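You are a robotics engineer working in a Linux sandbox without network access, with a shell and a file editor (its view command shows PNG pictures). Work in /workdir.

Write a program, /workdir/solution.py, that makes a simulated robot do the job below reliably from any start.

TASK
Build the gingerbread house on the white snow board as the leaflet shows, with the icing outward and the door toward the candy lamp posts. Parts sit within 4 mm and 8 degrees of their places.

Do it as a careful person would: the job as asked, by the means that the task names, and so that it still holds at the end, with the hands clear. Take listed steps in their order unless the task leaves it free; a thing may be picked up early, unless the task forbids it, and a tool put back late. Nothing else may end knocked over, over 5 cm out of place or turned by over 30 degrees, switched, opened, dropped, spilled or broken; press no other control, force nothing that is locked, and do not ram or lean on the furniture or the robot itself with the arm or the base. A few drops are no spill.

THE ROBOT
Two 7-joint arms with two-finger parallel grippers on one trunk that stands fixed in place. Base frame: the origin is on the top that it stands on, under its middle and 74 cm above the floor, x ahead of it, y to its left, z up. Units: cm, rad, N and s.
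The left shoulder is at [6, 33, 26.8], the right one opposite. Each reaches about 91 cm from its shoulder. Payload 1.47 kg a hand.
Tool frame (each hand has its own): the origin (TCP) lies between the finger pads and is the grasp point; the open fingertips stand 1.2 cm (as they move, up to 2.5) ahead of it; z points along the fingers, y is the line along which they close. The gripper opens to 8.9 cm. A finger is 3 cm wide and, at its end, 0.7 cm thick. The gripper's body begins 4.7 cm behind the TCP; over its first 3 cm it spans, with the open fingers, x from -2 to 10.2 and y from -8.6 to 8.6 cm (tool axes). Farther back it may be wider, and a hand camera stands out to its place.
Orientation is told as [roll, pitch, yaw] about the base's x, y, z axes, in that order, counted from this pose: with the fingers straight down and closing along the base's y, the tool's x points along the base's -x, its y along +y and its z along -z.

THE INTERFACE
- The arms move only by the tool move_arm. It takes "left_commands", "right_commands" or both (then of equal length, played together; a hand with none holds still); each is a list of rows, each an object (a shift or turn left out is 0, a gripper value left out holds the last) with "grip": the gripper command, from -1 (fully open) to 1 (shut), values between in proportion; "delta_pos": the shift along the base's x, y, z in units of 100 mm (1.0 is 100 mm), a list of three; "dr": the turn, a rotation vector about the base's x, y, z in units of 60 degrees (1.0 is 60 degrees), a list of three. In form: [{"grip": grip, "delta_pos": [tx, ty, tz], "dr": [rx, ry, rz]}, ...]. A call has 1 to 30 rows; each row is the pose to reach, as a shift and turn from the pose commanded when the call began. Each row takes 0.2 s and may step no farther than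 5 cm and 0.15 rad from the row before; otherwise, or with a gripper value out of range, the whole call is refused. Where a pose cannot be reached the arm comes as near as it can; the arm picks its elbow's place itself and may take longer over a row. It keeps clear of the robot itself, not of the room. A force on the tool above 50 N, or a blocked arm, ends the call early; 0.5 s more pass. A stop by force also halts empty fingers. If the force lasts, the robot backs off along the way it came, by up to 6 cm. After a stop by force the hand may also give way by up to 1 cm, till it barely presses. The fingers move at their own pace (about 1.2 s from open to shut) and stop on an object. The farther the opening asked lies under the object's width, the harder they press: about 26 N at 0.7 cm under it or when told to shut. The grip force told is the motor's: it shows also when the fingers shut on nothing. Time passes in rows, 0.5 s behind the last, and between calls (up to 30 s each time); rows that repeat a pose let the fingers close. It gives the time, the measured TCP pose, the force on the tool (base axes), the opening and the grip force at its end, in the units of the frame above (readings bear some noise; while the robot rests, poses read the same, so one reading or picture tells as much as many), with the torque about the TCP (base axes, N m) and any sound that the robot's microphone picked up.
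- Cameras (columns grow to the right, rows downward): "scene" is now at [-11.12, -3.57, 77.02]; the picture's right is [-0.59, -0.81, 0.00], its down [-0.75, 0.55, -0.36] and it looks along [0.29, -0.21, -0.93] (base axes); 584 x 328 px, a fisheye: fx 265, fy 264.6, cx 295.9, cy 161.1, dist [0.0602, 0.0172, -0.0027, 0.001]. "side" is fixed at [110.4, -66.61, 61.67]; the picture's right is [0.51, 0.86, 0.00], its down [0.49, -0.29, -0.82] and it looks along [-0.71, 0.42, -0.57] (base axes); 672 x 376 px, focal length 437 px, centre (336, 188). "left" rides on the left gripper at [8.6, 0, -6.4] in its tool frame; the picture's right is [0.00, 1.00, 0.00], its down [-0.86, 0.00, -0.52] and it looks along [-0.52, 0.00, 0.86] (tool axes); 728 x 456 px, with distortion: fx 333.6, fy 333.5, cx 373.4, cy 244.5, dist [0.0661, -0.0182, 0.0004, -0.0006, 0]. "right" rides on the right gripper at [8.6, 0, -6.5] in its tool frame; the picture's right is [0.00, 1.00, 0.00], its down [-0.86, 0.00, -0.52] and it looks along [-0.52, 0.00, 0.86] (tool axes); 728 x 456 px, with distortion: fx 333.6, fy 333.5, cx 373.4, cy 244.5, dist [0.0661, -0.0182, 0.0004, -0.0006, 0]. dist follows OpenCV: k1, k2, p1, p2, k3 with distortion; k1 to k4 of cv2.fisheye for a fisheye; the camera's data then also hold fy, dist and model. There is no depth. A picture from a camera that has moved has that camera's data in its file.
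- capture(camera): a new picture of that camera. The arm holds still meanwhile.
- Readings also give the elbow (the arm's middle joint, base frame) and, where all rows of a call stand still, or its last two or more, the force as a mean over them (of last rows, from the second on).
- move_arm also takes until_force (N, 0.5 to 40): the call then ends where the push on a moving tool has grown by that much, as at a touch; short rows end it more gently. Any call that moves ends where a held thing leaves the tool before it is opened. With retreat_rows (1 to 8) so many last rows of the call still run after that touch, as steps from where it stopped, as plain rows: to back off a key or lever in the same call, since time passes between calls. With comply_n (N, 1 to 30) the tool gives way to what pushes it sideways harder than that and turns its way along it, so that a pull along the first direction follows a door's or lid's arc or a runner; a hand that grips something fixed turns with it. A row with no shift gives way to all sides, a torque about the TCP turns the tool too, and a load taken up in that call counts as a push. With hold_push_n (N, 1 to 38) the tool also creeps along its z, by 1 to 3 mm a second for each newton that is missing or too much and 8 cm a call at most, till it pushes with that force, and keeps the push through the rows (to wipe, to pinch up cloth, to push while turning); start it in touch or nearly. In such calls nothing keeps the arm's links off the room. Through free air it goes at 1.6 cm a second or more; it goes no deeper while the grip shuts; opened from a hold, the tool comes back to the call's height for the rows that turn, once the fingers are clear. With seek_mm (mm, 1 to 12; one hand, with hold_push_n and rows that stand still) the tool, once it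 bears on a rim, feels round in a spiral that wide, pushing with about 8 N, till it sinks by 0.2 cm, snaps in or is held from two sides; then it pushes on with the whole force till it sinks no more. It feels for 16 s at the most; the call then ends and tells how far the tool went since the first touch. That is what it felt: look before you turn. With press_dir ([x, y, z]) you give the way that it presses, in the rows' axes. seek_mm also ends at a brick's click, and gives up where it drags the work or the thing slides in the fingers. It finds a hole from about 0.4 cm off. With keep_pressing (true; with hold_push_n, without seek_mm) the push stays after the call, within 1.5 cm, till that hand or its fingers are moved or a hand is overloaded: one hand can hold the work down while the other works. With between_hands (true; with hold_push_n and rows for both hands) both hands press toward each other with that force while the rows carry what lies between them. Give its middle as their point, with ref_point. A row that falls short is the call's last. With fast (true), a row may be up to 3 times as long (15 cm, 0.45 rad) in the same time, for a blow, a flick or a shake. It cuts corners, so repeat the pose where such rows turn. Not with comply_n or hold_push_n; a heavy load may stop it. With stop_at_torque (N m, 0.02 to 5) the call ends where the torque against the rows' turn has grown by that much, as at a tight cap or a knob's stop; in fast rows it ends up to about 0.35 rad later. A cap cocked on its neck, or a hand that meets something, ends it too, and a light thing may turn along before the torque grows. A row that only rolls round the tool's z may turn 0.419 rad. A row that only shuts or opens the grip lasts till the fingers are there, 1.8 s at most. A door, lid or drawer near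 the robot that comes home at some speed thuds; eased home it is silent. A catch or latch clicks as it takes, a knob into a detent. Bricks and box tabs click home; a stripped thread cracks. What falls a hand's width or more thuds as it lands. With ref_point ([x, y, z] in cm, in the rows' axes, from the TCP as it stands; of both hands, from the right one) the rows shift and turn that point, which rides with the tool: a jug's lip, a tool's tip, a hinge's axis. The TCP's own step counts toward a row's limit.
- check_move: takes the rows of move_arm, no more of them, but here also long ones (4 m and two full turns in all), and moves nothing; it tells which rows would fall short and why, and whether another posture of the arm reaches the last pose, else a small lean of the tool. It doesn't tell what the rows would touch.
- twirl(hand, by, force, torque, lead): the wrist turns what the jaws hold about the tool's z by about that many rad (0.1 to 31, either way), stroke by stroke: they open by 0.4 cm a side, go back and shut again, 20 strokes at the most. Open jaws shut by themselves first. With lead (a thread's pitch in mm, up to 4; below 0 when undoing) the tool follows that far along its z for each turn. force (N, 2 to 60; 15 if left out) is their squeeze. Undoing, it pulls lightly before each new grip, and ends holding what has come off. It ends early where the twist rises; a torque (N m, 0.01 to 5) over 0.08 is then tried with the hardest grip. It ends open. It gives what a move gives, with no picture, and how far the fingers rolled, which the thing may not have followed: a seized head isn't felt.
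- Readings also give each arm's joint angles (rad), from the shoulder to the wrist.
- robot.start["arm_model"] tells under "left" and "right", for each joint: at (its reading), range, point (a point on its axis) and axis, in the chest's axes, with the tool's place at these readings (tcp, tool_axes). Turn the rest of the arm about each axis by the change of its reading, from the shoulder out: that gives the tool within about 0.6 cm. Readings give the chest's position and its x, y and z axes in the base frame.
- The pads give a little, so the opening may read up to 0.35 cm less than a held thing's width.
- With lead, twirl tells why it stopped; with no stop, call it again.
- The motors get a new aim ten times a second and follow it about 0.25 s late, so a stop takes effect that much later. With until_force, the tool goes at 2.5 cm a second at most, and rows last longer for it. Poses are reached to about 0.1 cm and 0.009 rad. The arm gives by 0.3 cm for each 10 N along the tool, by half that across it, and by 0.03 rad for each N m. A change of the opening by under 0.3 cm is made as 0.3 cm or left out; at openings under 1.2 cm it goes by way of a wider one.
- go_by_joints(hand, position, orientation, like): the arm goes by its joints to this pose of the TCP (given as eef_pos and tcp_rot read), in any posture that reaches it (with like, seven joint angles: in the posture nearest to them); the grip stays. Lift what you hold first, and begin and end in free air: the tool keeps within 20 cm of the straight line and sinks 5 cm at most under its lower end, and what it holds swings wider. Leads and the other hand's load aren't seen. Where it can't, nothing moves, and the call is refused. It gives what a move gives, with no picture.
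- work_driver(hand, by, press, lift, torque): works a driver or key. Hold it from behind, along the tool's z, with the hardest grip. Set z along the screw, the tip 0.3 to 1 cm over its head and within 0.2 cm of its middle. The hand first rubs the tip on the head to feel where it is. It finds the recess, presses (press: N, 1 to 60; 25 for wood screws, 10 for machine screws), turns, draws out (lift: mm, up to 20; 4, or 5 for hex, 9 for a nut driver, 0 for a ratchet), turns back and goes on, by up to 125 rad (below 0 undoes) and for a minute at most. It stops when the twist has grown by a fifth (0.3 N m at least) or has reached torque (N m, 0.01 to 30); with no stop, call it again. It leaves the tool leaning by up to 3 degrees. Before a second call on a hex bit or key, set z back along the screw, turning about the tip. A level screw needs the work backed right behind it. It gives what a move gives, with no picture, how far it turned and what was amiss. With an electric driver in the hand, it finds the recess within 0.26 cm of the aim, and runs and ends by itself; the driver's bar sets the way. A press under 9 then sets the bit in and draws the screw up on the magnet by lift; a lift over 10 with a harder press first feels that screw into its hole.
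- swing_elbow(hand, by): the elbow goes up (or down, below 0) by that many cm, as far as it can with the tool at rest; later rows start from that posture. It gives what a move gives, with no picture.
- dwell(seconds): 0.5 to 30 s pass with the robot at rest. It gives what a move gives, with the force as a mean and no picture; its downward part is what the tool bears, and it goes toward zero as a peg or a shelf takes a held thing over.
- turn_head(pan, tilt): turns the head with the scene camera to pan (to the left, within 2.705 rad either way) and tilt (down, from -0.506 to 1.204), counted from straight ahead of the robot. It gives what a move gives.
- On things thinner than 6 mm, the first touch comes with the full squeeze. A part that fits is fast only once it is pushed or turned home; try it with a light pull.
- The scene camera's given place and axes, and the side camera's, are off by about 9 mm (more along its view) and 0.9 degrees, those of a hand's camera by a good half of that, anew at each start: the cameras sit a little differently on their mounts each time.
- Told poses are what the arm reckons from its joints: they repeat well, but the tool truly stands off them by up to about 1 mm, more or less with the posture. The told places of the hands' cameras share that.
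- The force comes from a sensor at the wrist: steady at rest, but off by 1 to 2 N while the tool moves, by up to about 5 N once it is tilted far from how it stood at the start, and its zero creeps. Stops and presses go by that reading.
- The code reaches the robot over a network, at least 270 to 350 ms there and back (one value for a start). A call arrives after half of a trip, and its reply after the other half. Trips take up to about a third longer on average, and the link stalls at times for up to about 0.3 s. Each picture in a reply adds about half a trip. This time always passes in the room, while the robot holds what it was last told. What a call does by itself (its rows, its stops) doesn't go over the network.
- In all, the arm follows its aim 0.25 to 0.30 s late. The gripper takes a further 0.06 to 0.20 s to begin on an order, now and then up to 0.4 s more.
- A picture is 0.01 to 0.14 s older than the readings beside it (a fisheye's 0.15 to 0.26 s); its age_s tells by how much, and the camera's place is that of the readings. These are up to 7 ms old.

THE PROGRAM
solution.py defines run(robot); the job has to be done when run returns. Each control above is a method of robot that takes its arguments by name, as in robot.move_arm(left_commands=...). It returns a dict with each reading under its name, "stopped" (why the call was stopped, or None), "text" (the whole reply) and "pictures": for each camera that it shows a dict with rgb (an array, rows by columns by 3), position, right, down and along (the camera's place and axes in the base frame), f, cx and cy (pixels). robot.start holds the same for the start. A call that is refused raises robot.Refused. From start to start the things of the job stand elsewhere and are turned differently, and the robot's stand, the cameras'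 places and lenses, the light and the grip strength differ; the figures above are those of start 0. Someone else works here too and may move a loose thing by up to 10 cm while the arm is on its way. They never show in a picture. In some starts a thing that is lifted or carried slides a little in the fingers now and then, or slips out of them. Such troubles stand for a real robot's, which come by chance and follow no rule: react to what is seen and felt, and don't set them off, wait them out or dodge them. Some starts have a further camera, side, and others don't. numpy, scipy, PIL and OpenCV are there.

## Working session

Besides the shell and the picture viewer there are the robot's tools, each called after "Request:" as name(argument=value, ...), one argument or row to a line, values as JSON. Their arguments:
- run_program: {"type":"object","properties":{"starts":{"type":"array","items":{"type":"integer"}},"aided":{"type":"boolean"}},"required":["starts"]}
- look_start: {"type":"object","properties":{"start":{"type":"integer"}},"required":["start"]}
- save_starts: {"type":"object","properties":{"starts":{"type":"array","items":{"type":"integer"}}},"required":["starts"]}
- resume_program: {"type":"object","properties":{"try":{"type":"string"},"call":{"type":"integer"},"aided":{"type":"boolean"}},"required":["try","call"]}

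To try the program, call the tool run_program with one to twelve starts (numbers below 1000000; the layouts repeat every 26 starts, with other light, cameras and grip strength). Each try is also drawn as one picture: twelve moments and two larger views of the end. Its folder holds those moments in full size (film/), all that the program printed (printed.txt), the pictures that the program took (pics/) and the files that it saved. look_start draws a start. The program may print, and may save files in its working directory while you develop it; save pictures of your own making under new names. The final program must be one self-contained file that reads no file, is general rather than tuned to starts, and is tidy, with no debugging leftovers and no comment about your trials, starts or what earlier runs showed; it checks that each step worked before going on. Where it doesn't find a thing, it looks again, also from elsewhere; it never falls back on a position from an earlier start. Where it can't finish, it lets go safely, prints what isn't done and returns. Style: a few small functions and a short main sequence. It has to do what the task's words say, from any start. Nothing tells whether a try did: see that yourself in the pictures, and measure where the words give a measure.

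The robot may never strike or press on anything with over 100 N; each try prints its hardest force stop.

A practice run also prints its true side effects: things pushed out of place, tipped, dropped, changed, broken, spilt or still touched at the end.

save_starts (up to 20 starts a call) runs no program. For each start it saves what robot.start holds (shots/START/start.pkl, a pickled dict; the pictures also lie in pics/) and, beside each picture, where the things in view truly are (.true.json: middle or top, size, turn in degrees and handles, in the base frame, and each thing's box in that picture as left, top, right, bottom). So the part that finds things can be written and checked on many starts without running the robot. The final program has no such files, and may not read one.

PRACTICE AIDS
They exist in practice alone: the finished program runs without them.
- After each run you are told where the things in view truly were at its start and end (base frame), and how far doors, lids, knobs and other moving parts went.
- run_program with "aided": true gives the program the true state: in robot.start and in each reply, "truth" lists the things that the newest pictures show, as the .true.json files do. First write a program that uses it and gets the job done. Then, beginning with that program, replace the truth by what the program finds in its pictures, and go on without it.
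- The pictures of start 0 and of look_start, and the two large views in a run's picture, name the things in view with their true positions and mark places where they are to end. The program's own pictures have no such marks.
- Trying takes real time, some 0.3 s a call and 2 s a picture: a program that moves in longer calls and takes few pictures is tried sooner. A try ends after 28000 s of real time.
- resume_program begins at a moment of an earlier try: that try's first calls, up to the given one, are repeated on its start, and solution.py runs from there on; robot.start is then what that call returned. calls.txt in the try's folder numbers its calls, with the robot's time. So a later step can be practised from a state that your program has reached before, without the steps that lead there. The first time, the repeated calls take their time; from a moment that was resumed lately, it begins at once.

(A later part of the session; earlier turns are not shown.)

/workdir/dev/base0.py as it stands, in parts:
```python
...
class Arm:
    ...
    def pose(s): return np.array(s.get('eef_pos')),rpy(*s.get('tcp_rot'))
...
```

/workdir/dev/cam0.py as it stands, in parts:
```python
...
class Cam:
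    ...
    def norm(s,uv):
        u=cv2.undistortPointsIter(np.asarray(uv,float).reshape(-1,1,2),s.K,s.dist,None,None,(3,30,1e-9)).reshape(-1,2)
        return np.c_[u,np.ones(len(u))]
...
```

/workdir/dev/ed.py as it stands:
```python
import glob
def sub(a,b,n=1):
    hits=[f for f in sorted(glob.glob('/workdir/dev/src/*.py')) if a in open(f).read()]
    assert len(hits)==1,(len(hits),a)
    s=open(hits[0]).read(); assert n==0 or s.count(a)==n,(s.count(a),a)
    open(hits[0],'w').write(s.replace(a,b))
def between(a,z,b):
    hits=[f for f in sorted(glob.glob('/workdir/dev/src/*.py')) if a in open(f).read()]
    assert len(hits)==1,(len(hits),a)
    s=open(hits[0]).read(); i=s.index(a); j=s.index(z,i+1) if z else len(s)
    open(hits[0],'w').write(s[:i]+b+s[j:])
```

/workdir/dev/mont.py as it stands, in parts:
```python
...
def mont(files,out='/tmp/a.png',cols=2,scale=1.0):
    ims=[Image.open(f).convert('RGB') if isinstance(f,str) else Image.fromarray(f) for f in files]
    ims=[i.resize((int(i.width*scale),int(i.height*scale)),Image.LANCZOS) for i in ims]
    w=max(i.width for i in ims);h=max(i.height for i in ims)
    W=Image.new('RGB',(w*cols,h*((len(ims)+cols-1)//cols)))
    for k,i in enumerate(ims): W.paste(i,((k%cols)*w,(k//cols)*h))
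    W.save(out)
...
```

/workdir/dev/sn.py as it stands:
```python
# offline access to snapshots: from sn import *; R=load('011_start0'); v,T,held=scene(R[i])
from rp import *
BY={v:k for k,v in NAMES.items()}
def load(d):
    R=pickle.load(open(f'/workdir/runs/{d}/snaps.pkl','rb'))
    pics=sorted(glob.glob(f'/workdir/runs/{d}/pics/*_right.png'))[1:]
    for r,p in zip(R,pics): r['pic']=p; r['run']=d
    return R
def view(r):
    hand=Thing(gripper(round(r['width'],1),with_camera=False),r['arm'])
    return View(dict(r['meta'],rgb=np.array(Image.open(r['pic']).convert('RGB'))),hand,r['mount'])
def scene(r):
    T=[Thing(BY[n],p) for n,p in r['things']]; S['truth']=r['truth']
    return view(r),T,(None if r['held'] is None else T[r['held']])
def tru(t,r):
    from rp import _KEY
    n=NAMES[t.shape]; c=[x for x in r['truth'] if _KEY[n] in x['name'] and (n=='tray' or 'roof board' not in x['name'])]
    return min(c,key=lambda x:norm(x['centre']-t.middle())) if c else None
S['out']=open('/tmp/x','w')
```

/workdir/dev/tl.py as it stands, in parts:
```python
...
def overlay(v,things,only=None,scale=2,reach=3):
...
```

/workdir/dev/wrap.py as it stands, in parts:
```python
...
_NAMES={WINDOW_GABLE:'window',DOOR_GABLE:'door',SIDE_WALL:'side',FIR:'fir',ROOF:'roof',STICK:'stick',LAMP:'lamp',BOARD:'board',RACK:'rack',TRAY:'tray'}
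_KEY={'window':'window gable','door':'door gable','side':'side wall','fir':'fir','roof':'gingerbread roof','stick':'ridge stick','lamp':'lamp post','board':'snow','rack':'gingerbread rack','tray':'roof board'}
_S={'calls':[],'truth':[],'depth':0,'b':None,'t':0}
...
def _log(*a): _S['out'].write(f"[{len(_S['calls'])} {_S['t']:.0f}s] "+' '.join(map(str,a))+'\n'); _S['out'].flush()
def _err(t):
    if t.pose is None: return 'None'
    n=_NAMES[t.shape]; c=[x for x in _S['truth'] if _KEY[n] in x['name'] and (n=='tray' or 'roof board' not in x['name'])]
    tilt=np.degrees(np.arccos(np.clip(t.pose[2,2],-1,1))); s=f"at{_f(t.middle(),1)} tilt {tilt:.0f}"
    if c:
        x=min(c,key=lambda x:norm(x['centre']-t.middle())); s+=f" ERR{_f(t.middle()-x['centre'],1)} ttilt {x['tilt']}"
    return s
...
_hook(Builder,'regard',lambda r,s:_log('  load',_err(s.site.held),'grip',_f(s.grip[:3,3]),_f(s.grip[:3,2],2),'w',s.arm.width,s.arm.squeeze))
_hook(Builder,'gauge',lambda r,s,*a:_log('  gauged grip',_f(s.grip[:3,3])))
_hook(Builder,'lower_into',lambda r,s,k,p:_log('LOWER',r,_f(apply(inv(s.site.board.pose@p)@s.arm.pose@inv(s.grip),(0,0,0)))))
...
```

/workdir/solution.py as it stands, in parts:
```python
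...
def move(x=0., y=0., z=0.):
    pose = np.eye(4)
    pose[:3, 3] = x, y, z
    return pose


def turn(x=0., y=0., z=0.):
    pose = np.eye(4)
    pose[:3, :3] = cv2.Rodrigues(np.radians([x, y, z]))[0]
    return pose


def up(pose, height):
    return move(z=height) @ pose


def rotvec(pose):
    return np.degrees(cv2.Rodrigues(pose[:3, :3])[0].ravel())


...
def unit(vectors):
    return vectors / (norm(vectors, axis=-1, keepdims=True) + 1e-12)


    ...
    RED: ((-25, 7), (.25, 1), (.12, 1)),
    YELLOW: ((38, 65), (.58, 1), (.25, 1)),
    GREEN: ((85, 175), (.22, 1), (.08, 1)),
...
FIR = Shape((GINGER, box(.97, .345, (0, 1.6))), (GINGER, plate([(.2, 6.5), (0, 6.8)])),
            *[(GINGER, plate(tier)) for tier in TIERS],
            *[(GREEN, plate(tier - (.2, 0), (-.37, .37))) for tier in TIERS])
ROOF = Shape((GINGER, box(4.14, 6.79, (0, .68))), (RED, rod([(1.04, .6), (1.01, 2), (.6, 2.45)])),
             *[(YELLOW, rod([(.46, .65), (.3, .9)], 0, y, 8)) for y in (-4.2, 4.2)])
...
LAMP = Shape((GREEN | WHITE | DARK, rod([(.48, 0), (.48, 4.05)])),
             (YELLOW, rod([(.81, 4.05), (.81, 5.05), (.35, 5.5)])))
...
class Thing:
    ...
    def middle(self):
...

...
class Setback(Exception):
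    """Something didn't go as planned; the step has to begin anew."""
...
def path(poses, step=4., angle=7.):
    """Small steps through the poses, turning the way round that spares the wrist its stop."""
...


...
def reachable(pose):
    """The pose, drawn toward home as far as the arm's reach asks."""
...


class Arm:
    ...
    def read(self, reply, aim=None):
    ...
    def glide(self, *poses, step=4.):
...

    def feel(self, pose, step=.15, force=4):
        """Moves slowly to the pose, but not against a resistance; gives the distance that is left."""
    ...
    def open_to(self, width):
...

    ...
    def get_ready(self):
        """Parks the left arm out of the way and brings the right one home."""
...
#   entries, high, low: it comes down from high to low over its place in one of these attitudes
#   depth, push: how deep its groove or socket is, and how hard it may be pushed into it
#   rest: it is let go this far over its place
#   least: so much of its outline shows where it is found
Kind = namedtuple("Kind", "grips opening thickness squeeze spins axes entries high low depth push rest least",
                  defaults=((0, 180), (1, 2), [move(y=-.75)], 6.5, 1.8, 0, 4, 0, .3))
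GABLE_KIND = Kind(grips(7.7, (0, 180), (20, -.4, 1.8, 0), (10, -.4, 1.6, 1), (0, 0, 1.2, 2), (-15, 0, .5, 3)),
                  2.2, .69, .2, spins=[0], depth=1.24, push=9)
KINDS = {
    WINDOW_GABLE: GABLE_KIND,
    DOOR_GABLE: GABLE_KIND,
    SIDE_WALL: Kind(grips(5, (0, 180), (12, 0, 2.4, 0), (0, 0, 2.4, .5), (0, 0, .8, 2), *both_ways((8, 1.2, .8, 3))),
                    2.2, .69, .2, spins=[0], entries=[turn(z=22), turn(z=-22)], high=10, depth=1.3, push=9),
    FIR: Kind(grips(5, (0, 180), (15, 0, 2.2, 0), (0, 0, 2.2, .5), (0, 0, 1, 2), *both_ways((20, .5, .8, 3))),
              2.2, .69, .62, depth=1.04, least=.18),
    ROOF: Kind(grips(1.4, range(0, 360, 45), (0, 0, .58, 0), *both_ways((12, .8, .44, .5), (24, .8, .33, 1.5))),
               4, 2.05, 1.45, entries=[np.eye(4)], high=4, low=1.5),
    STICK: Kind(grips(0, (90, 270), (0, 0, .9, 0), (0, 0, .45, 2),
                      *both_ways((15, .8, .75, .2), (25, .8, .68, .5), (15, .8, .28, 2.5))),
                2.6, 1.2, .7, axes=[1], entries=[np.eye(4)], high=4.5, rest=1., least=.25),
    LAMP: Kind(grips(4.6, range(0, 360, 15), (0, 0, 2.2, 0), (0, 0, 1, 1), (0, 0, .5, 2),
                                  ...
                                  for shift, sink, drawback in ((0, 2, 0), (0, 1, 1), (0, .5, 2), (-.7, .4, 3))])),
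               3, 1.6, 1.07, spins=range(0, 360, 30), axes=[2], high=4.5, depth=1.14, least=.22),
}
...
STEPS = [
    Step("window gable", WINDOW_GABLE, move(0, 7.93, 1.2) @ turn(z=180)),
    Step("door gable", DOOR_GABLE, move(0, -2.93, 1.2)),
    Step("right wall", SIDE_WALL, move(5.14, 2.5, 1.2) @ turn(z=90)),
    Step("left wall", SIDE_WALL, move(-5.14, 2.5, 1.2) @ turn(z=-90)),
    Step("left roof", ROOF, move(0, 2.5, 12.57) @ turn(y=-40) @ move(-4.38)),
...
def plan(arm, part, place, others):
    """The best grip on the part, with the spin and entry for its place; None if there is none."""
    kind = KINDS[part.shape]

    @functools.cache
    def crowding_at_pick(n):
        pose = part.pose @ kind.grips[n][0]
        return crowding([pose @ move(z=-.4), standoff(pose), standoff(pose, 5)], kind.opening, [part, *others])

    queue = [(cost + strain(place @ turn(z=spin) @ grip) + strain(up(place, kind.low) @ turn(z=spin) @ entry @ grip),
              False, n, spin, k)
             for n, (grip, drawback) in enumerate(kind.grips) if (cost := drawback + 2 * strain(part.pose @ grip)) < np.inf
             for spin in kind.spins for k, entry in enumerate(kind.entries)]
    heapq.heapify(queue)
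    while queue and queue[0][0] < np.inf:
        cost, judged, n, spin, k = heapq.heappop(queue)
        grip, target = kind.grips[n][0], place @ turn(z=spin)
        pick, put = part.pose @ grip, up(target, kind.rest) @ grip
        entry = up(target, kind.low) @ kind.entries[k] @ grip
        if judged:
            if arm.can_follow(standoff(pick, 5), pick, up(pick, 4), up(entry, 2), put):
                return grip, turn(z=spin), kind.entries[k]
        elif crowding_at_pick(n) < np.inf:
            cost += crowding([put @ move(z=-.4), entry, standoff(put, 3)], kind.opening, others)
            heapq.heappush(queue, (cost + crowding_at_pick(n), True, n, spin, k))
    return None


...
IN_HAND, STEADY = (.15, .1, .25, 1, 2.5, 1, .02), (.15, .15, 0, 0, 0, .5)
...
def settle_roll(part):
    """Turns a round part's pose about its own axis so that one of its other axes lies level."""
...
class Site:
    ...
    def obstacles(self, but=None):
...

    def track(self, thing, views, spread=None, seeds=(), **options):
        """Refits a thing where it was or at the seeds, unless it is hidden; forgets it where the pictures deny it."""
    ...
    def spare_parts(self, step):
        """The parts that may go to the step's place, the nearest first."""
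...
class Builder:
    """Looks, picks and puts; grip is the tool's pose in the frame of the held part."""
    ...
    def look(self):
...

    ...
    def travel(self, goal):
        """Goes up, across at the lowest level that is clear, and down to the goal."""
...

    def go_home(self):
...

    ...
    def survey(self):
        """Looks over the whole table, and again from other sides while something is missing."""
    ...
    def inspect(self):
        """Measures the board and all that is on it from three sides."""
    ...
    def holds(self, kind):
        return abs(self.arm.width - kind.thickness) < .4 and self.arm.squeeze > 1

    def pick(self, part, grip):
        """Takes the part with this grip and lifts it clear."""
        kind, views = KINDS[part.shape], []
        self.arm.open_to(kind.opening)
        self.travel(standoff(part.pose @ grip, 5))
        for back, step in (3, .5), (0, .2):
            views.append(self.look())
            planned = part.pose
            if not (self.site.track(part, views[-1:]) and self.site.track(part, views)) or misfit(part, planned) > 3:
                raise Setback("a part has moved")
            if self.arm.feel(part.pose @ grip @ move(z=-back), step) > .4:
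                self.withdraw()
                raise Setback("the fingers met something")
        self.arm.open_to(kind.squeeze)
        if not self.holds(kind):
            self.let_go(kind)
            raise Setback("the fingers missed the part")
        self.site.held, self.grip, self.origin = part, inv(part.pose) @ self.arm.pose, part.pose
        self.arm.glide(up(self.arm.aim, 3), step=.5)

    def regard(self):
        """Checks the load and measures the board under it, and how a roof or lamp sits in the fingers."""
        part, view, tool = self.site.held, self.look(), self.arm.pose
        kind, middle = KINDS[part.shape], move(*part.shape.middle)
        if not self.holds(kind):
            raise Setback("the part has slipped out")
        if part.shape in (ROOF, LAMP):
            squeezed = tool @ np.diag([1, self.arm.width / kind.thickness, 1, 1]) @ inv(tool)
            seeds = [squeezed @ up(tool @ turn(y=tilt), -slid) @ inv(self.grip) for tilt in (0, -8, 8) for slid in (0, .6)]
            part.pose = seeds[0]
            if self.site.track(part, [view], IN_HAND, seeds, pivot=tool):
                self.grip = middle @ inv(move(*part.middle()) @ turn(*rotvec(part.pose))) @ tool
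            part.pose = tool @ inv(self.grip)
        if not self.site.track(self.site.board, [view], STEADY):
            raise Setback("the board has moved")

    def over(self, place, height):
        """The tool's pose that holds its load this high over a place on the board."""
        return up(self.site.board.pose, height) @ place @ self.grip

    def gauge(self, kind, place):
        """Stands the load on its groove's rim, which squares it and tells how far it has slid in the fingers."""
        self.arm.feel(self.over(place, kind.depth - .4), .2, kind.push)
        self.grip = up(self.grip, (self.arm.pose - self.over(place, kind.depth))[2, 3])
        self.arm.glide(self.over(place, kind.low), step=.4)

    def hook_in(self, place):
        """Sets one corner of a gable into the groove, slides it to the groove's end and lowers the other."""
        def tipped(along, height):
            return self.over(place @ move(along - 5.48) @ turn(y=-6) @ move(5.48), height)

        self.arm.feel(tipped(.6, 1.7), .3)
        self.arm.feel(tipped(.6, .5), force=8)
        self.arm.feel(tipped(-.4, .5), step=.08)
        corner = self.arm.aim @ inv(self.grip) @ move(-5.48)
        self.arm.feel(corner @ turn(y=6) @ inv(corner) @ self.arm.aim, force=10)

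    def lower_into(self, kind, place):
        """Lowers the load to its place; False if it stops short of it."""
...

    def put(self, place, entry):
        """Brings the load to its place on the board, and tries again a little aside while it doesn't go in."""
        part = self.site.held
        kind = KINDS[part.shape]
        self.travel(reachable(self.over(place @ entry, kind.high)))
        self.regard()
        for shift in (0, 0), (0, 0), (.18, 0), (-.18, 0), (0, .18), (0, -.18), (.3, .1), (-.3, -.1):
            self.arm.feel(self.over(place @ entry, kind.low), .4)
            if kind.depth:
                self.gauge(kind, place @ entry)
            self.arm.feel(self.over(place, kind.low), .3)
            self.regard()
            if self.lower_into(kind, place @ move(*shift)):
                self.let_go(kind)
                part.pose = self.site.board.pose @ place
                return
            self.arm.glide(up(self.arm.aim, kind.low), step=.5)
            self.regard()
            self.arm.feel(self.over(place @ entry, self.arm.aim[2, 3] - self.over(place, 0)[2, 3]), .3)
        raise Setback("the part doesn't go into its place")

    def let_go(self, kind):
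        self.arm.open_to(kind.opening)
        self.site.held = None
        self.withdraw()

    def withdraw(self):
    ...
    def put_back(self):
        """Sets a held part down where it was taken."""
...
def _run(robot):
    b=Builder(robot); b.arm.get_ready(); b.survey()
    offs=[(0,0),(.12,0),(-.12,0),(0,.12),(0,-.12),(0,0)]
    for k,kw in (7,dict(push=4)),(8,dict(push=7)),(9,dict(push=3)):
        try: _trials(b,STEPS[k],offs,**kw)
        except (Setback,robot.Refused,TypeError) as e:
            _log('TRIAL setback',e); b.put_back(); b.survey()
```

Request:
run_program(
  starts=[1,4,7],
  aided=true,
)

```text
start 1: the program ran to its end; ended at 452 s after 232 calls; force stops 0; side effects: none; picture: runs/019_start1/film.png
truly, at the start (base frame, cm): white snow board middle [50.2, -21.2, 1.2], turned -2.0 degrees; gingerbread window gable middle [23.5, -6.8, 6.5], turned 0.0 degrees; gingerbread door gable middle [23.5, -12.4, 6.5], turned 0.0 degrees; gingerbread side wall middle [23.5, -18.0, 4.2], turned 0.0 degrees; gingerbread side wall middle [23.5, -23.6, 4.2], turned 0.0 degrees; gingerbread roof middle [72.5, -8.6, 2.3], turned 90.0 degrees; gingerbread roof middle [72.5, -20.2, 2.3], turned 90.0 degrees; peppermint ridge stick middle [72.5, -29.2, 2.3], turned 90.0 degrees; candy lamp post middle [11.4, -24.1, 2.8], turned 49.0 degrees; candy lamp post middle [29.6, -26.6, 3.8], turned 14.0 degrees; iced fir cookie middle [23.5, -29.2, 4.4], turned 0.0 degrees; gingerbread leaflet middle [42.4, 11.7, 13.3], turned 2.0 degrees; gingerbread rack middle [23.5, -18.0, 1.2], turned 0.0 degrees; roof board middle [72.5, -18.0, 1.1], turned 0.0 degrees
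truly, at the end (base frame, cm): white snow board middle [50.2, -21.2, 1.2], turned -2.0 degrees; gingerbread window gable middle [23.5, -6.8, 6.5], turned 0.0 degrees; gingerbread door gable middle [23.5, -12.4, 6.5], turned 0.0 degrees; gingerbread side wall middle [23.5, -18.0, 4.2], turned 0.0 degrees; gingerbread side wall middle [23.5, -23.6, 4.2], turned 0.0 degrees; gingerbread roof middle [72.5, -8.6, 2.3], turned 90.0 degrees; gingerbread roof middle [72.5, -20.2, 2.3], turned 90.0 degrees; peppermint ridge stick middle [72.5, -29.2, 2.3], turned 90.0 degrees; candy lamp post middle [51.4, -35.3, 0.7], turned -48.0 degrees; candy lamp post middle [52.7, -29.1, 4.0], turned 62.0 degrees; iced fir cookie middle [23.5, -29.2, 4.4], turned 0.0 degrees; gingerbread rack middle [23.5, -18.0, 1.2], turned 0.0 degrees; gingerbread leaflet middle [42.4, 11.7, 13.3], turned 2.0 degrees; roof board middle [72.5, -18.0, 1.1], turned 0.0 degrees

start 4: the program ran to its end; ended at 513 s after 280 calls; force stops 0; side effects: none; picture: runs/019_start4/film.png
truly, at the start (base frame, cm): white snow board middle [49.1, -23.0, 1.2], turned 3.0 degrees; gingerbread window gable middle [23.5, -6.8, 6.5], turned 0.0 degrees; gingerbread door gable middle [23.5, -12.4, 6.5], turned 0.0 degrees; gingerbread side wall middle [23.5, -18.0, 4.2], turned 0.0 degrees; gingerbread side wall middle [23.5, -23.6, 4.2], turned 0.0 degrees; gingerbread roof middle [72.5, -8.6, 2.3], turned 90.0 degrees; gingerbread roof middle [72.5, -20.2, 2.3], turned 90.0 degrees; peppermint ridge stick middle [72.5, -29.2, 2.3], turned 90.0 degrees; candy lamp post middle [12.7, -12.9, 2.8], turned 167.0 degrees; candy lamp post middle [34.0, -18.8, 2.8], turned -48.0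 degrees; iced fir cookie middle [23.5, -29.2, 4.4], turned 0.0 degrees; gingerbread leaflet middle [39.7, 10.0, 13.3], turned 0.0 degrees; gingerbread rack middle [23.5, -18.0, 1.2], turned 0.0 degrees
truly, at the end (base frame, cm): white snow board middle [49.0, -22.9, 1.2], turned 3.0 degrees; gingerbread window gable middle [23.5, -6.8, 6.5], turned 0.0 degrees; gingerbread door gable middle [23.5, -12.4, 6.5], turned 0.0 degrees; gingerbread side wall middle [23.5, -18.0, 4.2], turned 0.0 degrees; gingerbread side wall middle [23.5, -23.6, 4.2], turned 0.0 degrees; gingerbread roof middle [72.5, -8.6, 2.3], turned 90.0 degrees; gingerbread roof middle [72.5, -20.2, 2.3], turned 90.0 degrees; peppermint ridge stick middle [72.5, -29.2, 2.3], turned 90.0 degrees; candy lamp post middle [46.6, -30.8, 4.0], turned 4.0 degrees; candy lamp post middle [52.2, -30.5, 4.0], turned -46.0 degrees; iced fir cookie middle [57.3, -29.7, 4.6], turned 2.0 degrees; gingerbread rack middle [23.5, -18.0, 1.2], turned 0.0 degrees; gingerbread leaflet middle [39.7, 10.0, 13.3], turned 0.0 degrees; roof board middle [72.5, -18.0, 1.1], turned 0.0 degrees

start 7: the program ran to its end; ended at 320 s after 153 calls; force stops 0; side effects: none; picture: runs/019_start7/film.png
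truly, at the start (base frame, cm): white snow board middle [50.4, -18.7, 1.2], turned -3.0 degrees; gingerbread window gable middle [23.5, -6.8, 6.5], turned 0.0 degrees; gingerbread door gable middle [23.5, -12.4, 6.5], turned 0.0 degrees; gingerbread side wall middle [23.5, -18.0, 4.2], turned 0.0 degrees; gingerbread side wall middle [23.5, -23.6, 4.2], turned 0.0 degrees; gingerbread roof middle [72.5, -8.6, 2.3], turned 90.0 degrees; gingerbread roof middle [72.5, -20.2, 2.3], turned 90.0 degrees; peppermint ridge stick middle [72.5, -29.2, 2.3], turned 90.0 degrees; candy lamp post middle [20.5, -26.3, 3.8], turned -19.0 degrees; candy lamp post middle [32.7, -24.8, 2.8], turned -23.0 degrees; iced fir cookie middle [23.5, -29.2, 4.4], turned 0.0 degrees; gingerbread leaflet middle [38.7, 11.5, 13.3], turned 9.0 degrees; gingerbread rack middle [23.5, -18.0, 1.2], turned 0.0 degrees; roof board middle [72.5, -18.0, 1.1], turned 0.0 degrees
truly, at the end (base frame, cm): white snow board middle [50.4, -18.7, 1.2], turned -2.0 degrees; gingerbread window gable middle [23.5, -6.8, 6.5], turned 0.0 degrees; gingerbread door gable middle [23.5, -12.4, 6.5], turned 0.0 degrees; gingerbread side wall middle [23.5, -18.0, 4.2], turned 0.0 degrees; gingerbread side wall middle [23.5, -23.6, 4.2], turned 0.0 degrees; gingerbread roof middle [72.5, -8.6, 2.3], turned 90.0 degrees; gingerbread roof middle [72.5, -20.2, 2.3], turned 90.0 degrees; peppermint ridge stick middle [72.5, -29.2, 2.3], turned 90.0 degrees; candy lamp post middle [20.5, -26.3, 3.8], turned -19.0 degrees; candy lamp post middle [55.0, -26.6, 3.0], turned -85.0 degrees; iced fir cookie middle [23.5, -29.2, 4.4], turned 0.0 degrees; gingerbread rack middle [23.5, -18.0, 1.2], turned 0.0 degrees; gingerbread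 leaflet middle [38.7, 11.5, 13.3], turned 9.0 degrees; roof board middle [72.5, -18.0, 1.1], turned 0.0 degrees
```

```bash
cd /workdir; for d in runs/019_*; do echo $d; grep -h "TRIAL\|Error\|PLAN" $d/out.txt | cut -c1-200 | sed 's/^\[[^]]*\] //; s/TRIAL//'; done
```

```text
runs/019_start1
PLAN lamp drawback [0] tcp (0.0 -0.0 4.9) z (-0.00 0.00 -1.00) pick lean/twist (-0 -1) 102 put (0 0) 158 cpu 14
 grip 1.52 14.1 {'push': 4}
 (0, 0) True (4.0, 0) gz 5.01 | ERR(0.1 0.1 0.0) ttilt 1 board ERR(0.1 0.0 0.1)
 (0.12, 0) False (5.0, 0) gz 4.97 | ERR(0.1 0.0 0.1) ttilt 0 board ERR(0.1 0.0 0.1)
 (-0.12, 0) True (4.0, 1) gz 4.99 | ERR(0.1 0.0 0.0) ttilt 1 board ERR(0.0 0.0 0.1)
 (0, 0.12) False (5.0, 1) gz 4.95 | ERR(0.1 0.0 0.1) ttilt 1 board ERR(0.0 0.0 0.1)
 (0, -0.12) False (5.0, 1) gz 4.98 | ERR(0.1 0.1 0.0) ttilt 1 board ERR(0.1 0.0 0.1)
 (0, 0) True (4.0, 1) gz 4.95 | ERR(0.1 0.0 0.0) ttilt 1 board ERR(0.0 0.0 0.1)
 end at(52.8 -29.1 4.0) tilt 3 ERR(0.1 -0.0 -0.0) ttilt 0
PLAN lamp drawback [1] tcp (-0.2 -0.7 5.9) z (0.13 0.48 -0.87) pick lean/twist (-30 1) 194 put (-29 9) 233 cpu 17
 grip 1.6 13.6 {'push': 7}
 (0, 0) True (4.4, 1) gz 6.54 | ERR(-0.0 0.0 -0.7) ttilt 1 board ERR(0.0 0.1 0.1)
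 (0.12, 0) True (4.0, 1) gz 6.11 | ERR(0.1 0.0 -0.3) ttilt 0 board ERR(0.0 0.1 0.1)
 (-0.12, 0) True (5.0, 2) gz 6.53 | ERR(-0.0 0.1 -0.7) ttilt 1 board ERR(0.1 0.1 0.1)
 (0, 0.12) True (4.6, 1) gz 6.69 | ERR(0.1 0.2 -0.9) ttilt 2 board ERR(0.1 0.1 0.1)
 (0, -0.12) False (5.2, 8) gz 6.33 | ERR(-0.1 -0.4 -0.4) ttilt 1 board ERR(0.1 0.1 0.1)
 (0, 0) False (5.2, 8) gz 6.56 | ERR(-0.0 -0.3 -0.7) ttilt 8 board ERR(0.1 0.1 0.1)
 setback a part isn't where it was put
PLAN fir drawback [0] tcp (0.1 -0.0 5.3) z (-0.26 0.00 -0.97) pick lean/twist (-0 15) 171 put (0 15) 174 cpu 26
 setback the fingers missed the part
runs/019_start4
PLAN lamp drawback [0] tcp (-0.0 0.0 4.9) z (0.00 0.00 -1.00) pick lean/twist (0 0) 150 put (-0 0) 180 cpu 17
 grip 1.56 14.3 {'push': 4}
 (0, 0) True (4.0, 0) gz 4.89 | ERR(0.0 -0.1 -0.0) ttilt 1 board ERR(0.1 -0.0 0.1)
 (0.12, 0) True (4.0, 0) gz 4.89 | ERR(0.0 -0.1 0.0) ttilt 1 board ERR(0.0 -0.0 0.1)
 (-0.12, 0) False (5.0, 1) gz 4.88 | ERR(0.0 -0.1 -0.0) ttilt 0 board ERR(0.0 -0.1 0.1)
 (0, 0.12) False (4.9, 1) gz 4.85 | ERR(-0.0 -0.1 0.0) ttilt 1 board ERR(0.0 -0.1 0.1)
 (0, -0.12) True (4.0, 1) gz 4.87 | ERR(-0.0 -0.1 0.0) ttilt 1 board ERR(0.0 -0.1 0.1)
 (0, 0) True (4.0, 1) gz 4.87 | ERR(0.0 -0.1 -0.0) ttilt 1 board ERR(0.1 -0.1 0.1)
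 end at(52.4 -30.6 4.0) tilt 2 ERR(0.1 -0.0 -0.0) ttilt 0
PLAN lamp drawback [0] tcp (-0.1 0.0 5.1) z (0.25 -0.07 -0.97) pick lean/twist (-1 16) 308 put (5 -14) 198 cpu 22
 grip 1.56 14.6 {'push': 7}
 (0, 0) True (4.0, 2) gz 5.02 | ERR(-0.0 -0.1 -0.0) ttilt 3 board ERR(0.0 -0.1 0.1)
 (0.12, 0) True (4.0, 4) gz 5.00 | ERR(-0.1 -0.1 -0.1) ttilt 3 board ERR(0.0 -0.1 0.1)
 (-0.12, 0) True (4.0, 1) gz 4.98 | ERR(-0.1 -0.1 -0.2) ttilt 8 board ERR(0.0 -0.1 0.1)
 (0, 0.12) True (4.0, 1) gz 4.95 | ERR(0.0 -0.1 -0.2) ttilt 2 board ERR(-0.0 -0.1 0.1)
 (0, -0.12) True (4.0, 2) gz 4.87 | ERR(-0.1 -0.1 -0.0) ttilt 2 board ERR(-0.0 -0.1 0.1)
 (0, 0) True (4.0, 1) gz 4.88 | ERR(-0.1 -0.1 -0.1) ttilt 3 board ERR(0.0 -0.1 0.1)
 end at(46.6 -30.9 3.9) tilt 1 ERR(-0.0 -0.1 -0.1) ttilt 0
PLAN fir drawback [0] tcp (0.1 -0.0 5.3) z (-0.26 0.00 -0.97) pick lean/twist (-0 15) 171 put (-1 15) 179 cpu 24
 grip 0.71 3.3 {'push': 3}
 (0, 0) False (5.6, 0) gz 5.31 | ERR(0.0 -0.1 -0.2) ttilt 0 board ERR(0.2 -0.1 0.1)
 (0.12, 0) False (5.6, 1) gz 5.08 | ERR(0.1 -0.0 -0.2) ttilt 1 board ERR(0.1 -0.0 0.1)
 (-0.12, 0) False (5.7, 5) gz 4.85 | ERR(0.3 -0.0 -0.1) ttilt 0 board ERR(0.1 -0.0 0.1)
 (0, 0.12) False (5.5, 5) gz 4.67 | ERR(0.2 0.0 -0.2) ttilt 4 board ERR(0.1 -0.0 0.1)
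 (0, -0.12) False (5.7, 1) gz 4.36 | ERR(0.1 0.0 -0.2) ttilt 0 board ERR(0.1 -0.0 0.1)
 (0, 0) True (4.6, 1) gz 4.12 | ERR(0.1 -0.0 -0.2) ttilt 1 board ERR(0.2 -0.0 0.1)
 end at(57.3 -29.8 4.6) tilt 0 ERR(0.0 -0.1 -0.0) ttilt 0
runs/019_start7
PLAN lamp drawback [0] tcp (-0.0 0.0 4.9) z (0.00 -0.00 -1.00) pick lean/twist (-0 0) 163 put (0 0) 170 cpu 16
 grip 1.56 14.8 {'push': 4}
 (0, 0) True (4.0, 1) gz 4.90 | ERR(0.1 0.0 0.0) ttilt 2 board ERR(0.1 0.0 0.1)
 (0.12, 0) False (5.0, 1) gz 4.89 | ERR(0.0 -0.0 -0.0) ttilt 1 board ERR(0.1 0.0 0.1)
 (-0.12, 0) False (5.0, 1) gz 4.87 | ERR(0.1 0.0 0.1) ttilt 1 board ERR(0.1 0.0 0.1)
 (0, 0.12) False (5.0, 2) gz 4.86 | ERR(0.0 0.0 0.1) ttilt 1 board ERR(0.1 0.0 0.1)
 (0, -0.12) False (5.1, 7) gz 4.85 | ERR(0.3 0.0 0.0) ttilt 2 board ERR(0.1 0.0 0.1)
 (0, 0) False (5.2, 11) gz 4.79 | ERR(0.4 -0.0 0.1) ttilt 8 board ERR(0.1 0.0 0.1)
 end at(52.9 -26.6 5.2) tilt 3 ERR(-2.1 -0.0 2.2) ttilt 85
PLAN none lamp at(20.5 -26.3 3.8) tilt 1 ERR(0.0 -0.0 -0.0) ttilt 0
 setback cannot unpack non-iterable NoneType object
PLAN fir drawback [0] tcp (0.1 -0.0 5.3) z (-0.26 0.00 -0.97) pick lean/twist (-0 15) 171 put (1 15) 171 cpu 27
 setback the fingers missed the part
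```

```bash
cd /workdir/dev; grep -A22 "push': 7" ../runs/019_start1/out.txt | cut -c1-170 | sed 's/stopped in row//; s/(right hand): the force on the tool changed by as much as was asked//'; cat > s1.py <<'EOF'
from sn import *
ims=[]
for d,idx in (('019_start1',(14,16)),('019_start7',(3,6))):
    R=[r for r in load(d) if 'regard' in r['caller']]
    for i in idx:
        r=R[min(i,len(R)-1)] if d[-1]=='7' else R[i-7]
        v,T,h=scene(r); im=overlay(v,T,[T[0],h],scale=3); ims.append(cv2.resize(im[400:1300,600:1700],None,fx=.6,fy=.6,interpolation=cv2.INTER_AREA)); print(r['n'],err(h))
mont(ims[:4],'/tmp/a.png',2)
EOF
python3 s1.py
```

```text
[117 225s] TRIAL grip 1.6 13.6 {'push': 7}
[120 231s]   best lamp [(23, 46), (22, 51), (22, 51)] at(47.2 -28.2 9.9) tilt 0 ERR(-0.0 -0.1 -0.1) ttilt 2
[120 231s]   track lamp (9, 52) at(47.2 -28.2 9.9) tilt 0 ERR(-0.0 -0.1 -0.1) ttilt 2
[120 231s]   track board (172, 188) at(50.2 -21.1 1.2) tilt 0 ERR(0.0 0.1 0.1) ttilt 0
[120 231s]   load at(47.2 -28.2 9.9) tilt 0 ERR(-0.0 -0.1 -0.1) ttilt 2 grip (-0.24 -0.74 5.93) (0.12 0.48 -0.87) w 1.6 14.3
[122 237s] stop:  6 ; the  F [1.1, 0.3, 1.6]
[123 238s] stop:  2 ; the  F [0.9, 0.4, 1.4]
[123 238s]   feel left 0.39 z 8.25
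[124 239s]   gauged grip (-0.24 -0.74 5.91)
[126 241s]   best lamp [(23, 45), (23, 49), (23, 51)] at(47.2 -28.8 5.1) tilt 1 ERR(-0.0 0.0 -0.7) ttilt 1
[126 241s]   track lamp (23, 51) at(47.2 -28.8 5.1) tilt 1 ERR(-0.0 0.0 -0.7) ttilt 1
[126 241s]   track board (143, 174) at(50.2 -21.1 1.2) tilt 0 ERR(0.0 0.1 0.1) ttilt 0
[126 241s]   load at(47.2 -28.8 5.1) tilt 1 ERR(-0.0 0.0 -0.7) ttilt 1 grip (-0.23 -0.74 6.54) (0.13 0.49 -0.86) w 1.6 13.6
[128 247s] LOWER True (0.05 0.01 -0.19)
[129 247s] TRIAL (0, 0) True (4.4, 1) gz 6.54 | ERR(-0.0 0.0 -0.7) ttilt 1 board ERR(0.0 0.1 0.1)
[133 254s]   gauged grip (-0.23 -0.74 6.07)
[135 255s]   best lamp [(22, 51), (21, 52), (20, 50)] at(47.3 -28.8 5.7) tilt 1 ERR(0.1 0.0 -0.3) ttilt 0
[135 255s]   track lamp (21, 52) at(47.3 -28.8 5.7) tilt 1 ERR(0.1 0.0 -0.3) ttilt 0
[135 255s]   track board (157, 190) at(50.2 -21.1 1.2) tilt 0 ERR(0.0 0.1 0.1) ttilt 0
[135 255s]   load at(47.3 -28.8 5.7) tilt 1 ERR(0.1 0.0 -0.3) ttilt 0 grip (-0.21 -0.73 6.11) (0.13 0.50 -0.86) w 1.6 13.9
[137 260s] LOWER True (-0.03 -0.01 -0.25)
[138 260s] TRIAL (0.12, 0) True (4.0, 1) gz 6.11 | ERR(0.1 0.0 -0.3) ttilt 0 board ERR(0.0 0.1 0.1)
[141 266s]   feel left 0.22 z 8.26
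120 at(47.2 -28.2 10.0) tilt 0 ERR(-0.0 -0.1 -0.0) ttilt 2
135 at(47.2 -28.8 5.7) tilt 0 ERR(0.0 -0.0 -0.3) ttilt 0
60 at(53.0 -26.6 5.8) tilt 0 ERR(0.1 0.1 -0.0) ttilt 1
93 at(53.0 -26.6 5.7) tilt 0 ERR(0.3 -0.0 -0.1) ttilt 8
```

View /tmp/a.png

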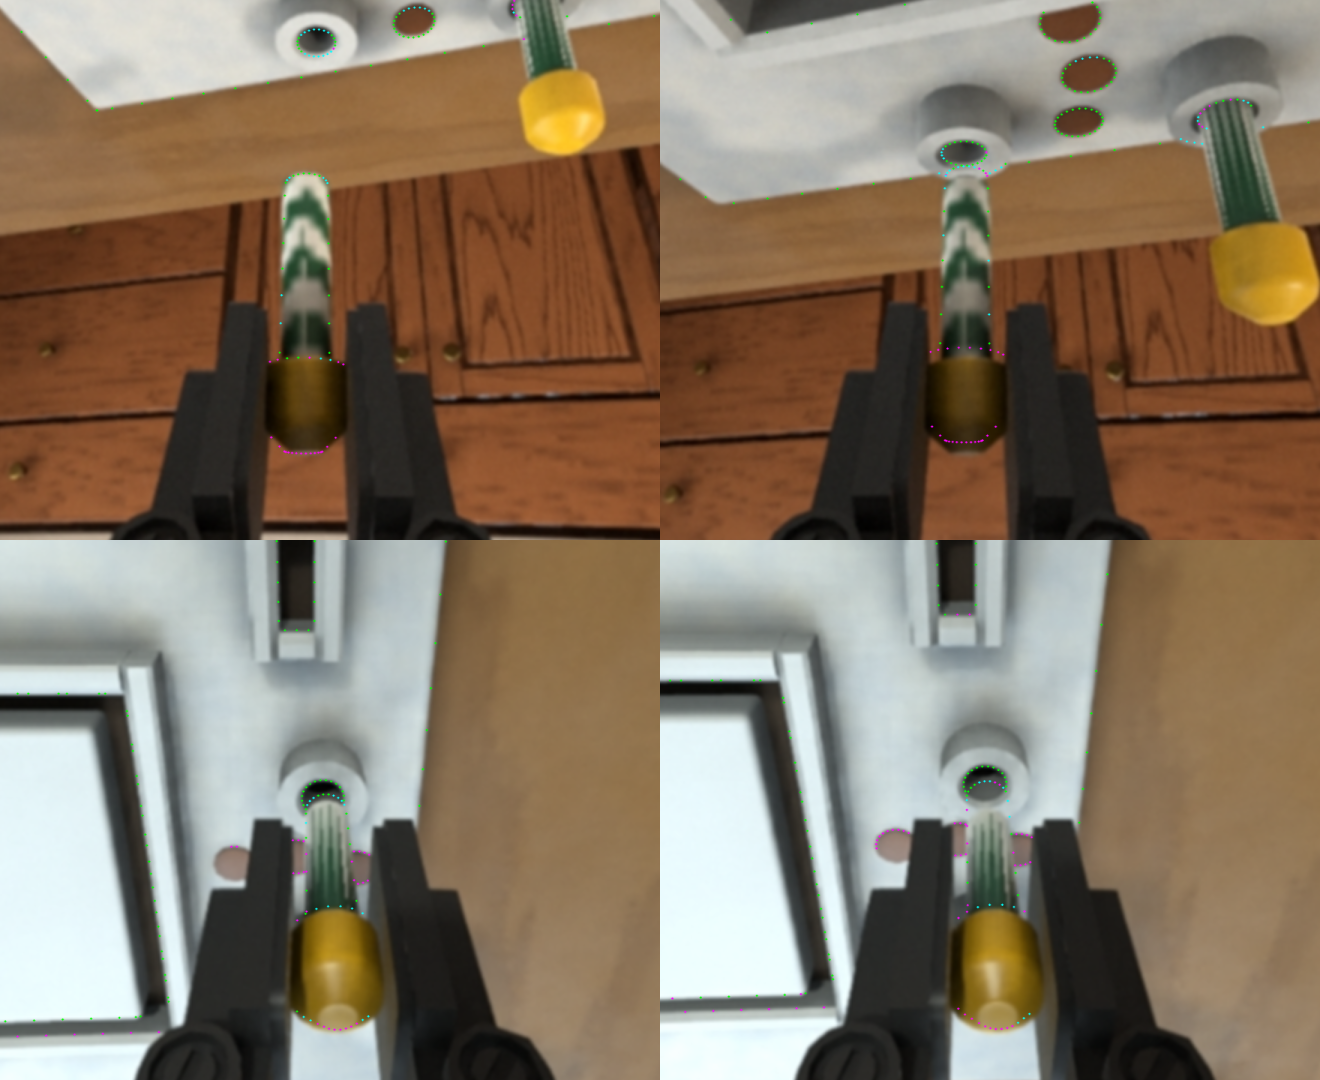

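```bash
cd /workdir/dev; cat > /tmp/e.py <<'EOF'
import sys; sys.path.insert(0,'/workdir/dev')
from ed import *
sub("YELLOW: ((38, 65), (.58, 1), (.25, 1))","YELLOW: ((38, 65), (.58, 1), (.13, 1))")
sub("#   depth, push: how deep its groove or socket is, and how hard it may be pushed into it\n","#   stand: in such an attitude, its foot meets the board this far over its place\n#   push: how hard it may be pushed home\n")
sub("high low depth push rest least","high low stand push rest least")
sub("[move(y=-.75)], 6.5, 1.8, 0, 4, 0, .3))","[np.eye(4)], 4.5, 1.8, None, 9, 0, .3))")
sub("spins=[0], depth=1.24, push=9)","spins=[0], entries=[move(y=-.75)], high=6.5, stand=1.24)")
sub("high=10, depth=1.3, push=9)","high=10, stand=1.3)")
sub("2.2, .69, .62, depth=1.04, least=.18)","2.2, .69, .62, high=6, least=.18)")
sub("4, 2.05, 1.45, entries=[np.eye(4)], high=4, low=1.5)","4, 2.05, 1.45, high=4, low=1.5, push=4)")
sub("2.6, 1.2, .7, axes=[1], entries=[np.eye(4)], high=4.5, rest=1., least=.25)","2.6, 1.2, .7, axes=[1], push=4, rest=1.1, least=.25)")
sub("axes=[2], high=4.5, depth=1.14, least=.22)","axes=[2], entries=[move(1.9), move(-1.9)], stand=.06, least=.22)")
sub("entry = up(target, kind.low) @ kind.entries[k] @ grip","entry = up(target, kind.stand or kind.low) @ kind.entries[k] @ grip")
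sub("up(pick, 4), up(entry, 2), put)","up(pick, 4), up(entry, 3), put)")
sub('''        self.arm.open_to(kind.squeeze)
        if not self.holds(kind):
''','''        for _ in range(4):
            self.arm.open_to(kind.squeeze)
            if self.holds(kind) and self.arm.squeeze > 1.8:
                break
            self.arm.open_to(kind.thickness + .6)
        else:
''')
sub("self.arm.squeeze > 1\n","self.arm.squeeze > .7\n")
between('    def regard(self):','    def over(self','''    def regard(self):
        """Checks the load, and measures the board under it."""
        view = self.look()
        if not self.holds(KINDS[self.site.held.shape]):
            raise Setback("the part has slipped out")
        if not self.site.track(self.site.board, [view], STEADY):
            raise Setback("the board has moved")
        return view

    def measure_load(self, view):
        """Measures how a roof or lamp, which the camera sees well, sits in the fingers."""
        part, tool = self.site.held, self.arm.pose
        squeezed = tool @ np.diag([1, self.arm.width / KINDS[part.shape].thickness, 1, 1]) @ inv(tool)
        shifts = [(tilt, slid) for tilt in (0, -8, 8) for slid in ((0, .6) if part.shape is ROOF else [0])]
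        seeds = [squeezed @ up(tool @ turn(y=tilt), -slid) @ inv(self.grip) for tilt, slid in shifts]
        part.pose = seeds[0]
        if self.site.track(part, [view], IN_HAND, seeds, pivot=tool):
            self.grip = move(*part.shape.middle) @ inv(move(*part.middle()) @ turn(*rotvec(part.pose))) @ tool
        part.pose = tool @ inv(self.grip)

''')
between('    def gauge(self','    def hook_in','''    def gauge(self, kind, place):
        """Stands the load beside its groove, which squares it and tells how far it has slid in the fingers."""
        self.arm.feel(self.over(place, kind.stand - .4), .15, 4 if kind is KINDS[LAMP] else kind.push)
        self.grip = up(self.grip, (self.arm.pose - self.over(place, kind.stand))[2, 3])
        self.arm.glide(self.over(place, kind.low), step=.4)

''')
between('    def put(self','    def let_go','''    def put(self, place, entry):
        """Brings the load to its place on the board, and tries again a little aside while it doesn't go in."""
        part = self.site.held
        kind = KINDS[part.shape]
        self.travel(reachable(self.over(place @ entry, kind.high)))
        for failures, shift in enumerate([(0, 0), (0, 0), (.2, 0), (-.2, 0), (0, .2), (0, -.2)]):
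            view = self.regard()
            if part.shape is ROOF or part.shape is LAMP and failures:
                self.measure_load(view)
            self.arm.feel(self.over(place @ entry, kind.low), .4)
            if kind.stand:
                self.gauge(kind, place @ entry)
            self.arm.feel(self.over(place, kind.low), .3)
            view = self.regard()
            if part.shape is ROOF:
                self.measure_load(view)
            if self.lower_into(kind, place @ move(*shift)):
                self.let_go(kind)
                part.pose = self.site.board.pose @ place
                return
            self.arm.glide(up(self.arm.aim, kind.low), step=.5)
            self.arm.feel(self.over(place @ entry, (self.arm.aim - self.over(place, 0))[2, 3]), .3)
            self.arm.glide(reachable(up(self.arm.aim, 2)), step=1.)
        raise Setback("the part doesn't go into its place")

''')
EOF
python3 /tmp/e.py
sed -i "s/^_hook(Builder,'gauge'/_hook(Builder,'measure_load',lambda r,s,v:_log('  measured',_err(s.site.held),'grip',_f(s.grip[:3,3]),_f(s.grip[:3,2],2)))\n&/" wrap.py
cat > x_fir.py <<'EOF'

def _tr2(b,part):
    b.look(); x=min([x for x in _S['truth'] if _KEY[_NAMES[part.shape]] in x['name']],key=lambda x:norm(x['centre']-part.middle()))
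    return (x['centre'][2],x['tilt'])
def _take(b,step):
    arm,site=b.arm,b.site
    part=site.spare_parts(step)[0]; settle_roll(part)
    grip,spin,entry=plan(arm,part,site.board.pose@step.place,site.obstacles(part))
    b.pick(part,grip); place=step.place@spin; _log('grip',arm.width,arm.squeeze)
    b.travel(reachable(b.over(place@entry,4.5))); return part,place,entry
def _lamp(b,step,offs):
    arm,site=b.arm,b.site; kind=KINDS[LAMP]; part,place,entry=_take(b,step); ok=True
    for n,(dx,dy) in enumerate(offs):
        v=b.regard()
        if not ok: b.measure_load(v)
        arm.feel(b.over(place@entry,kind.low),.4); b.gauge(kind,place@entry); arm.feel(b.over(place,kind.low),.3); b.regard(); e=_err(part)
        Y=unit(arm.pose[:2,1]); d=np.array([*(dy*Y+dx*np.array([Y[1],-Y[0]])),0])@(site.board.pose@place)[:3,:3]
        ok=b.lower_into(kind,place@move(*d)); t=_tr2(b,part); _log('TRIAL lamp',(dx,dy),ok,t,'gz %.2f'%b.grip[2,3],'|',e[e.index('ERR'):])
        if n==len(offs)-1: break
        arm.glide(up(arm.aim,3.5),step=.5)
    b.let_go(kind); part.pose=site.board.pose@place; b.go_home()
def _run(robot):
    b=Builder(robot); b.arm.get_ready(); b.survey(); kind=KINDS[FIR]
    try:
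        for dx,dy in (0,0),(.15,0),(-.15,0),(0,.12),(0,-.12),(.3,0),(-.3,0),(.2,.2),(-.2,-.2):
            part,place,entry=_take(b,STEPS[9]); b.regard(); b.arm.feel(b.over(place,kind.low),.4); b.regard(); e=_err(part); eb=_err(b.site.board)
            b.lower_into(kind,place@move(dx,dy)); t=_tr2(b,part); b.let_go(kind); part.pose=b.site.board.pose@place; t2=_tr2(b,part)
            _log('TRIAL fir',(dx,dy),t,'->',t2,'|',e[e.index('ERR'):],'board',eb[eb.index('ERR'):-8])
            if t2[0]!=4.6: b.inspect()
    except (Setback,robot.Refused,TypeError,IndexError) as e:
        _log('TRIAL setback',e); b.put_back(); b.survey()
    _lamp(b,STEPS[8],[(0,0),(.2,0),(-.2,0),(0,.15),(0,-.15),(.35,0),(-.35,0),(0,.3),(0,0),(0,-.3),(0,0)])
EOF
cat src/*.py wrap.py x_fir.py > ../solution.py; python3 -c "exec(open('/workdir/solution.py').read())"
```

```text
(no output)
```

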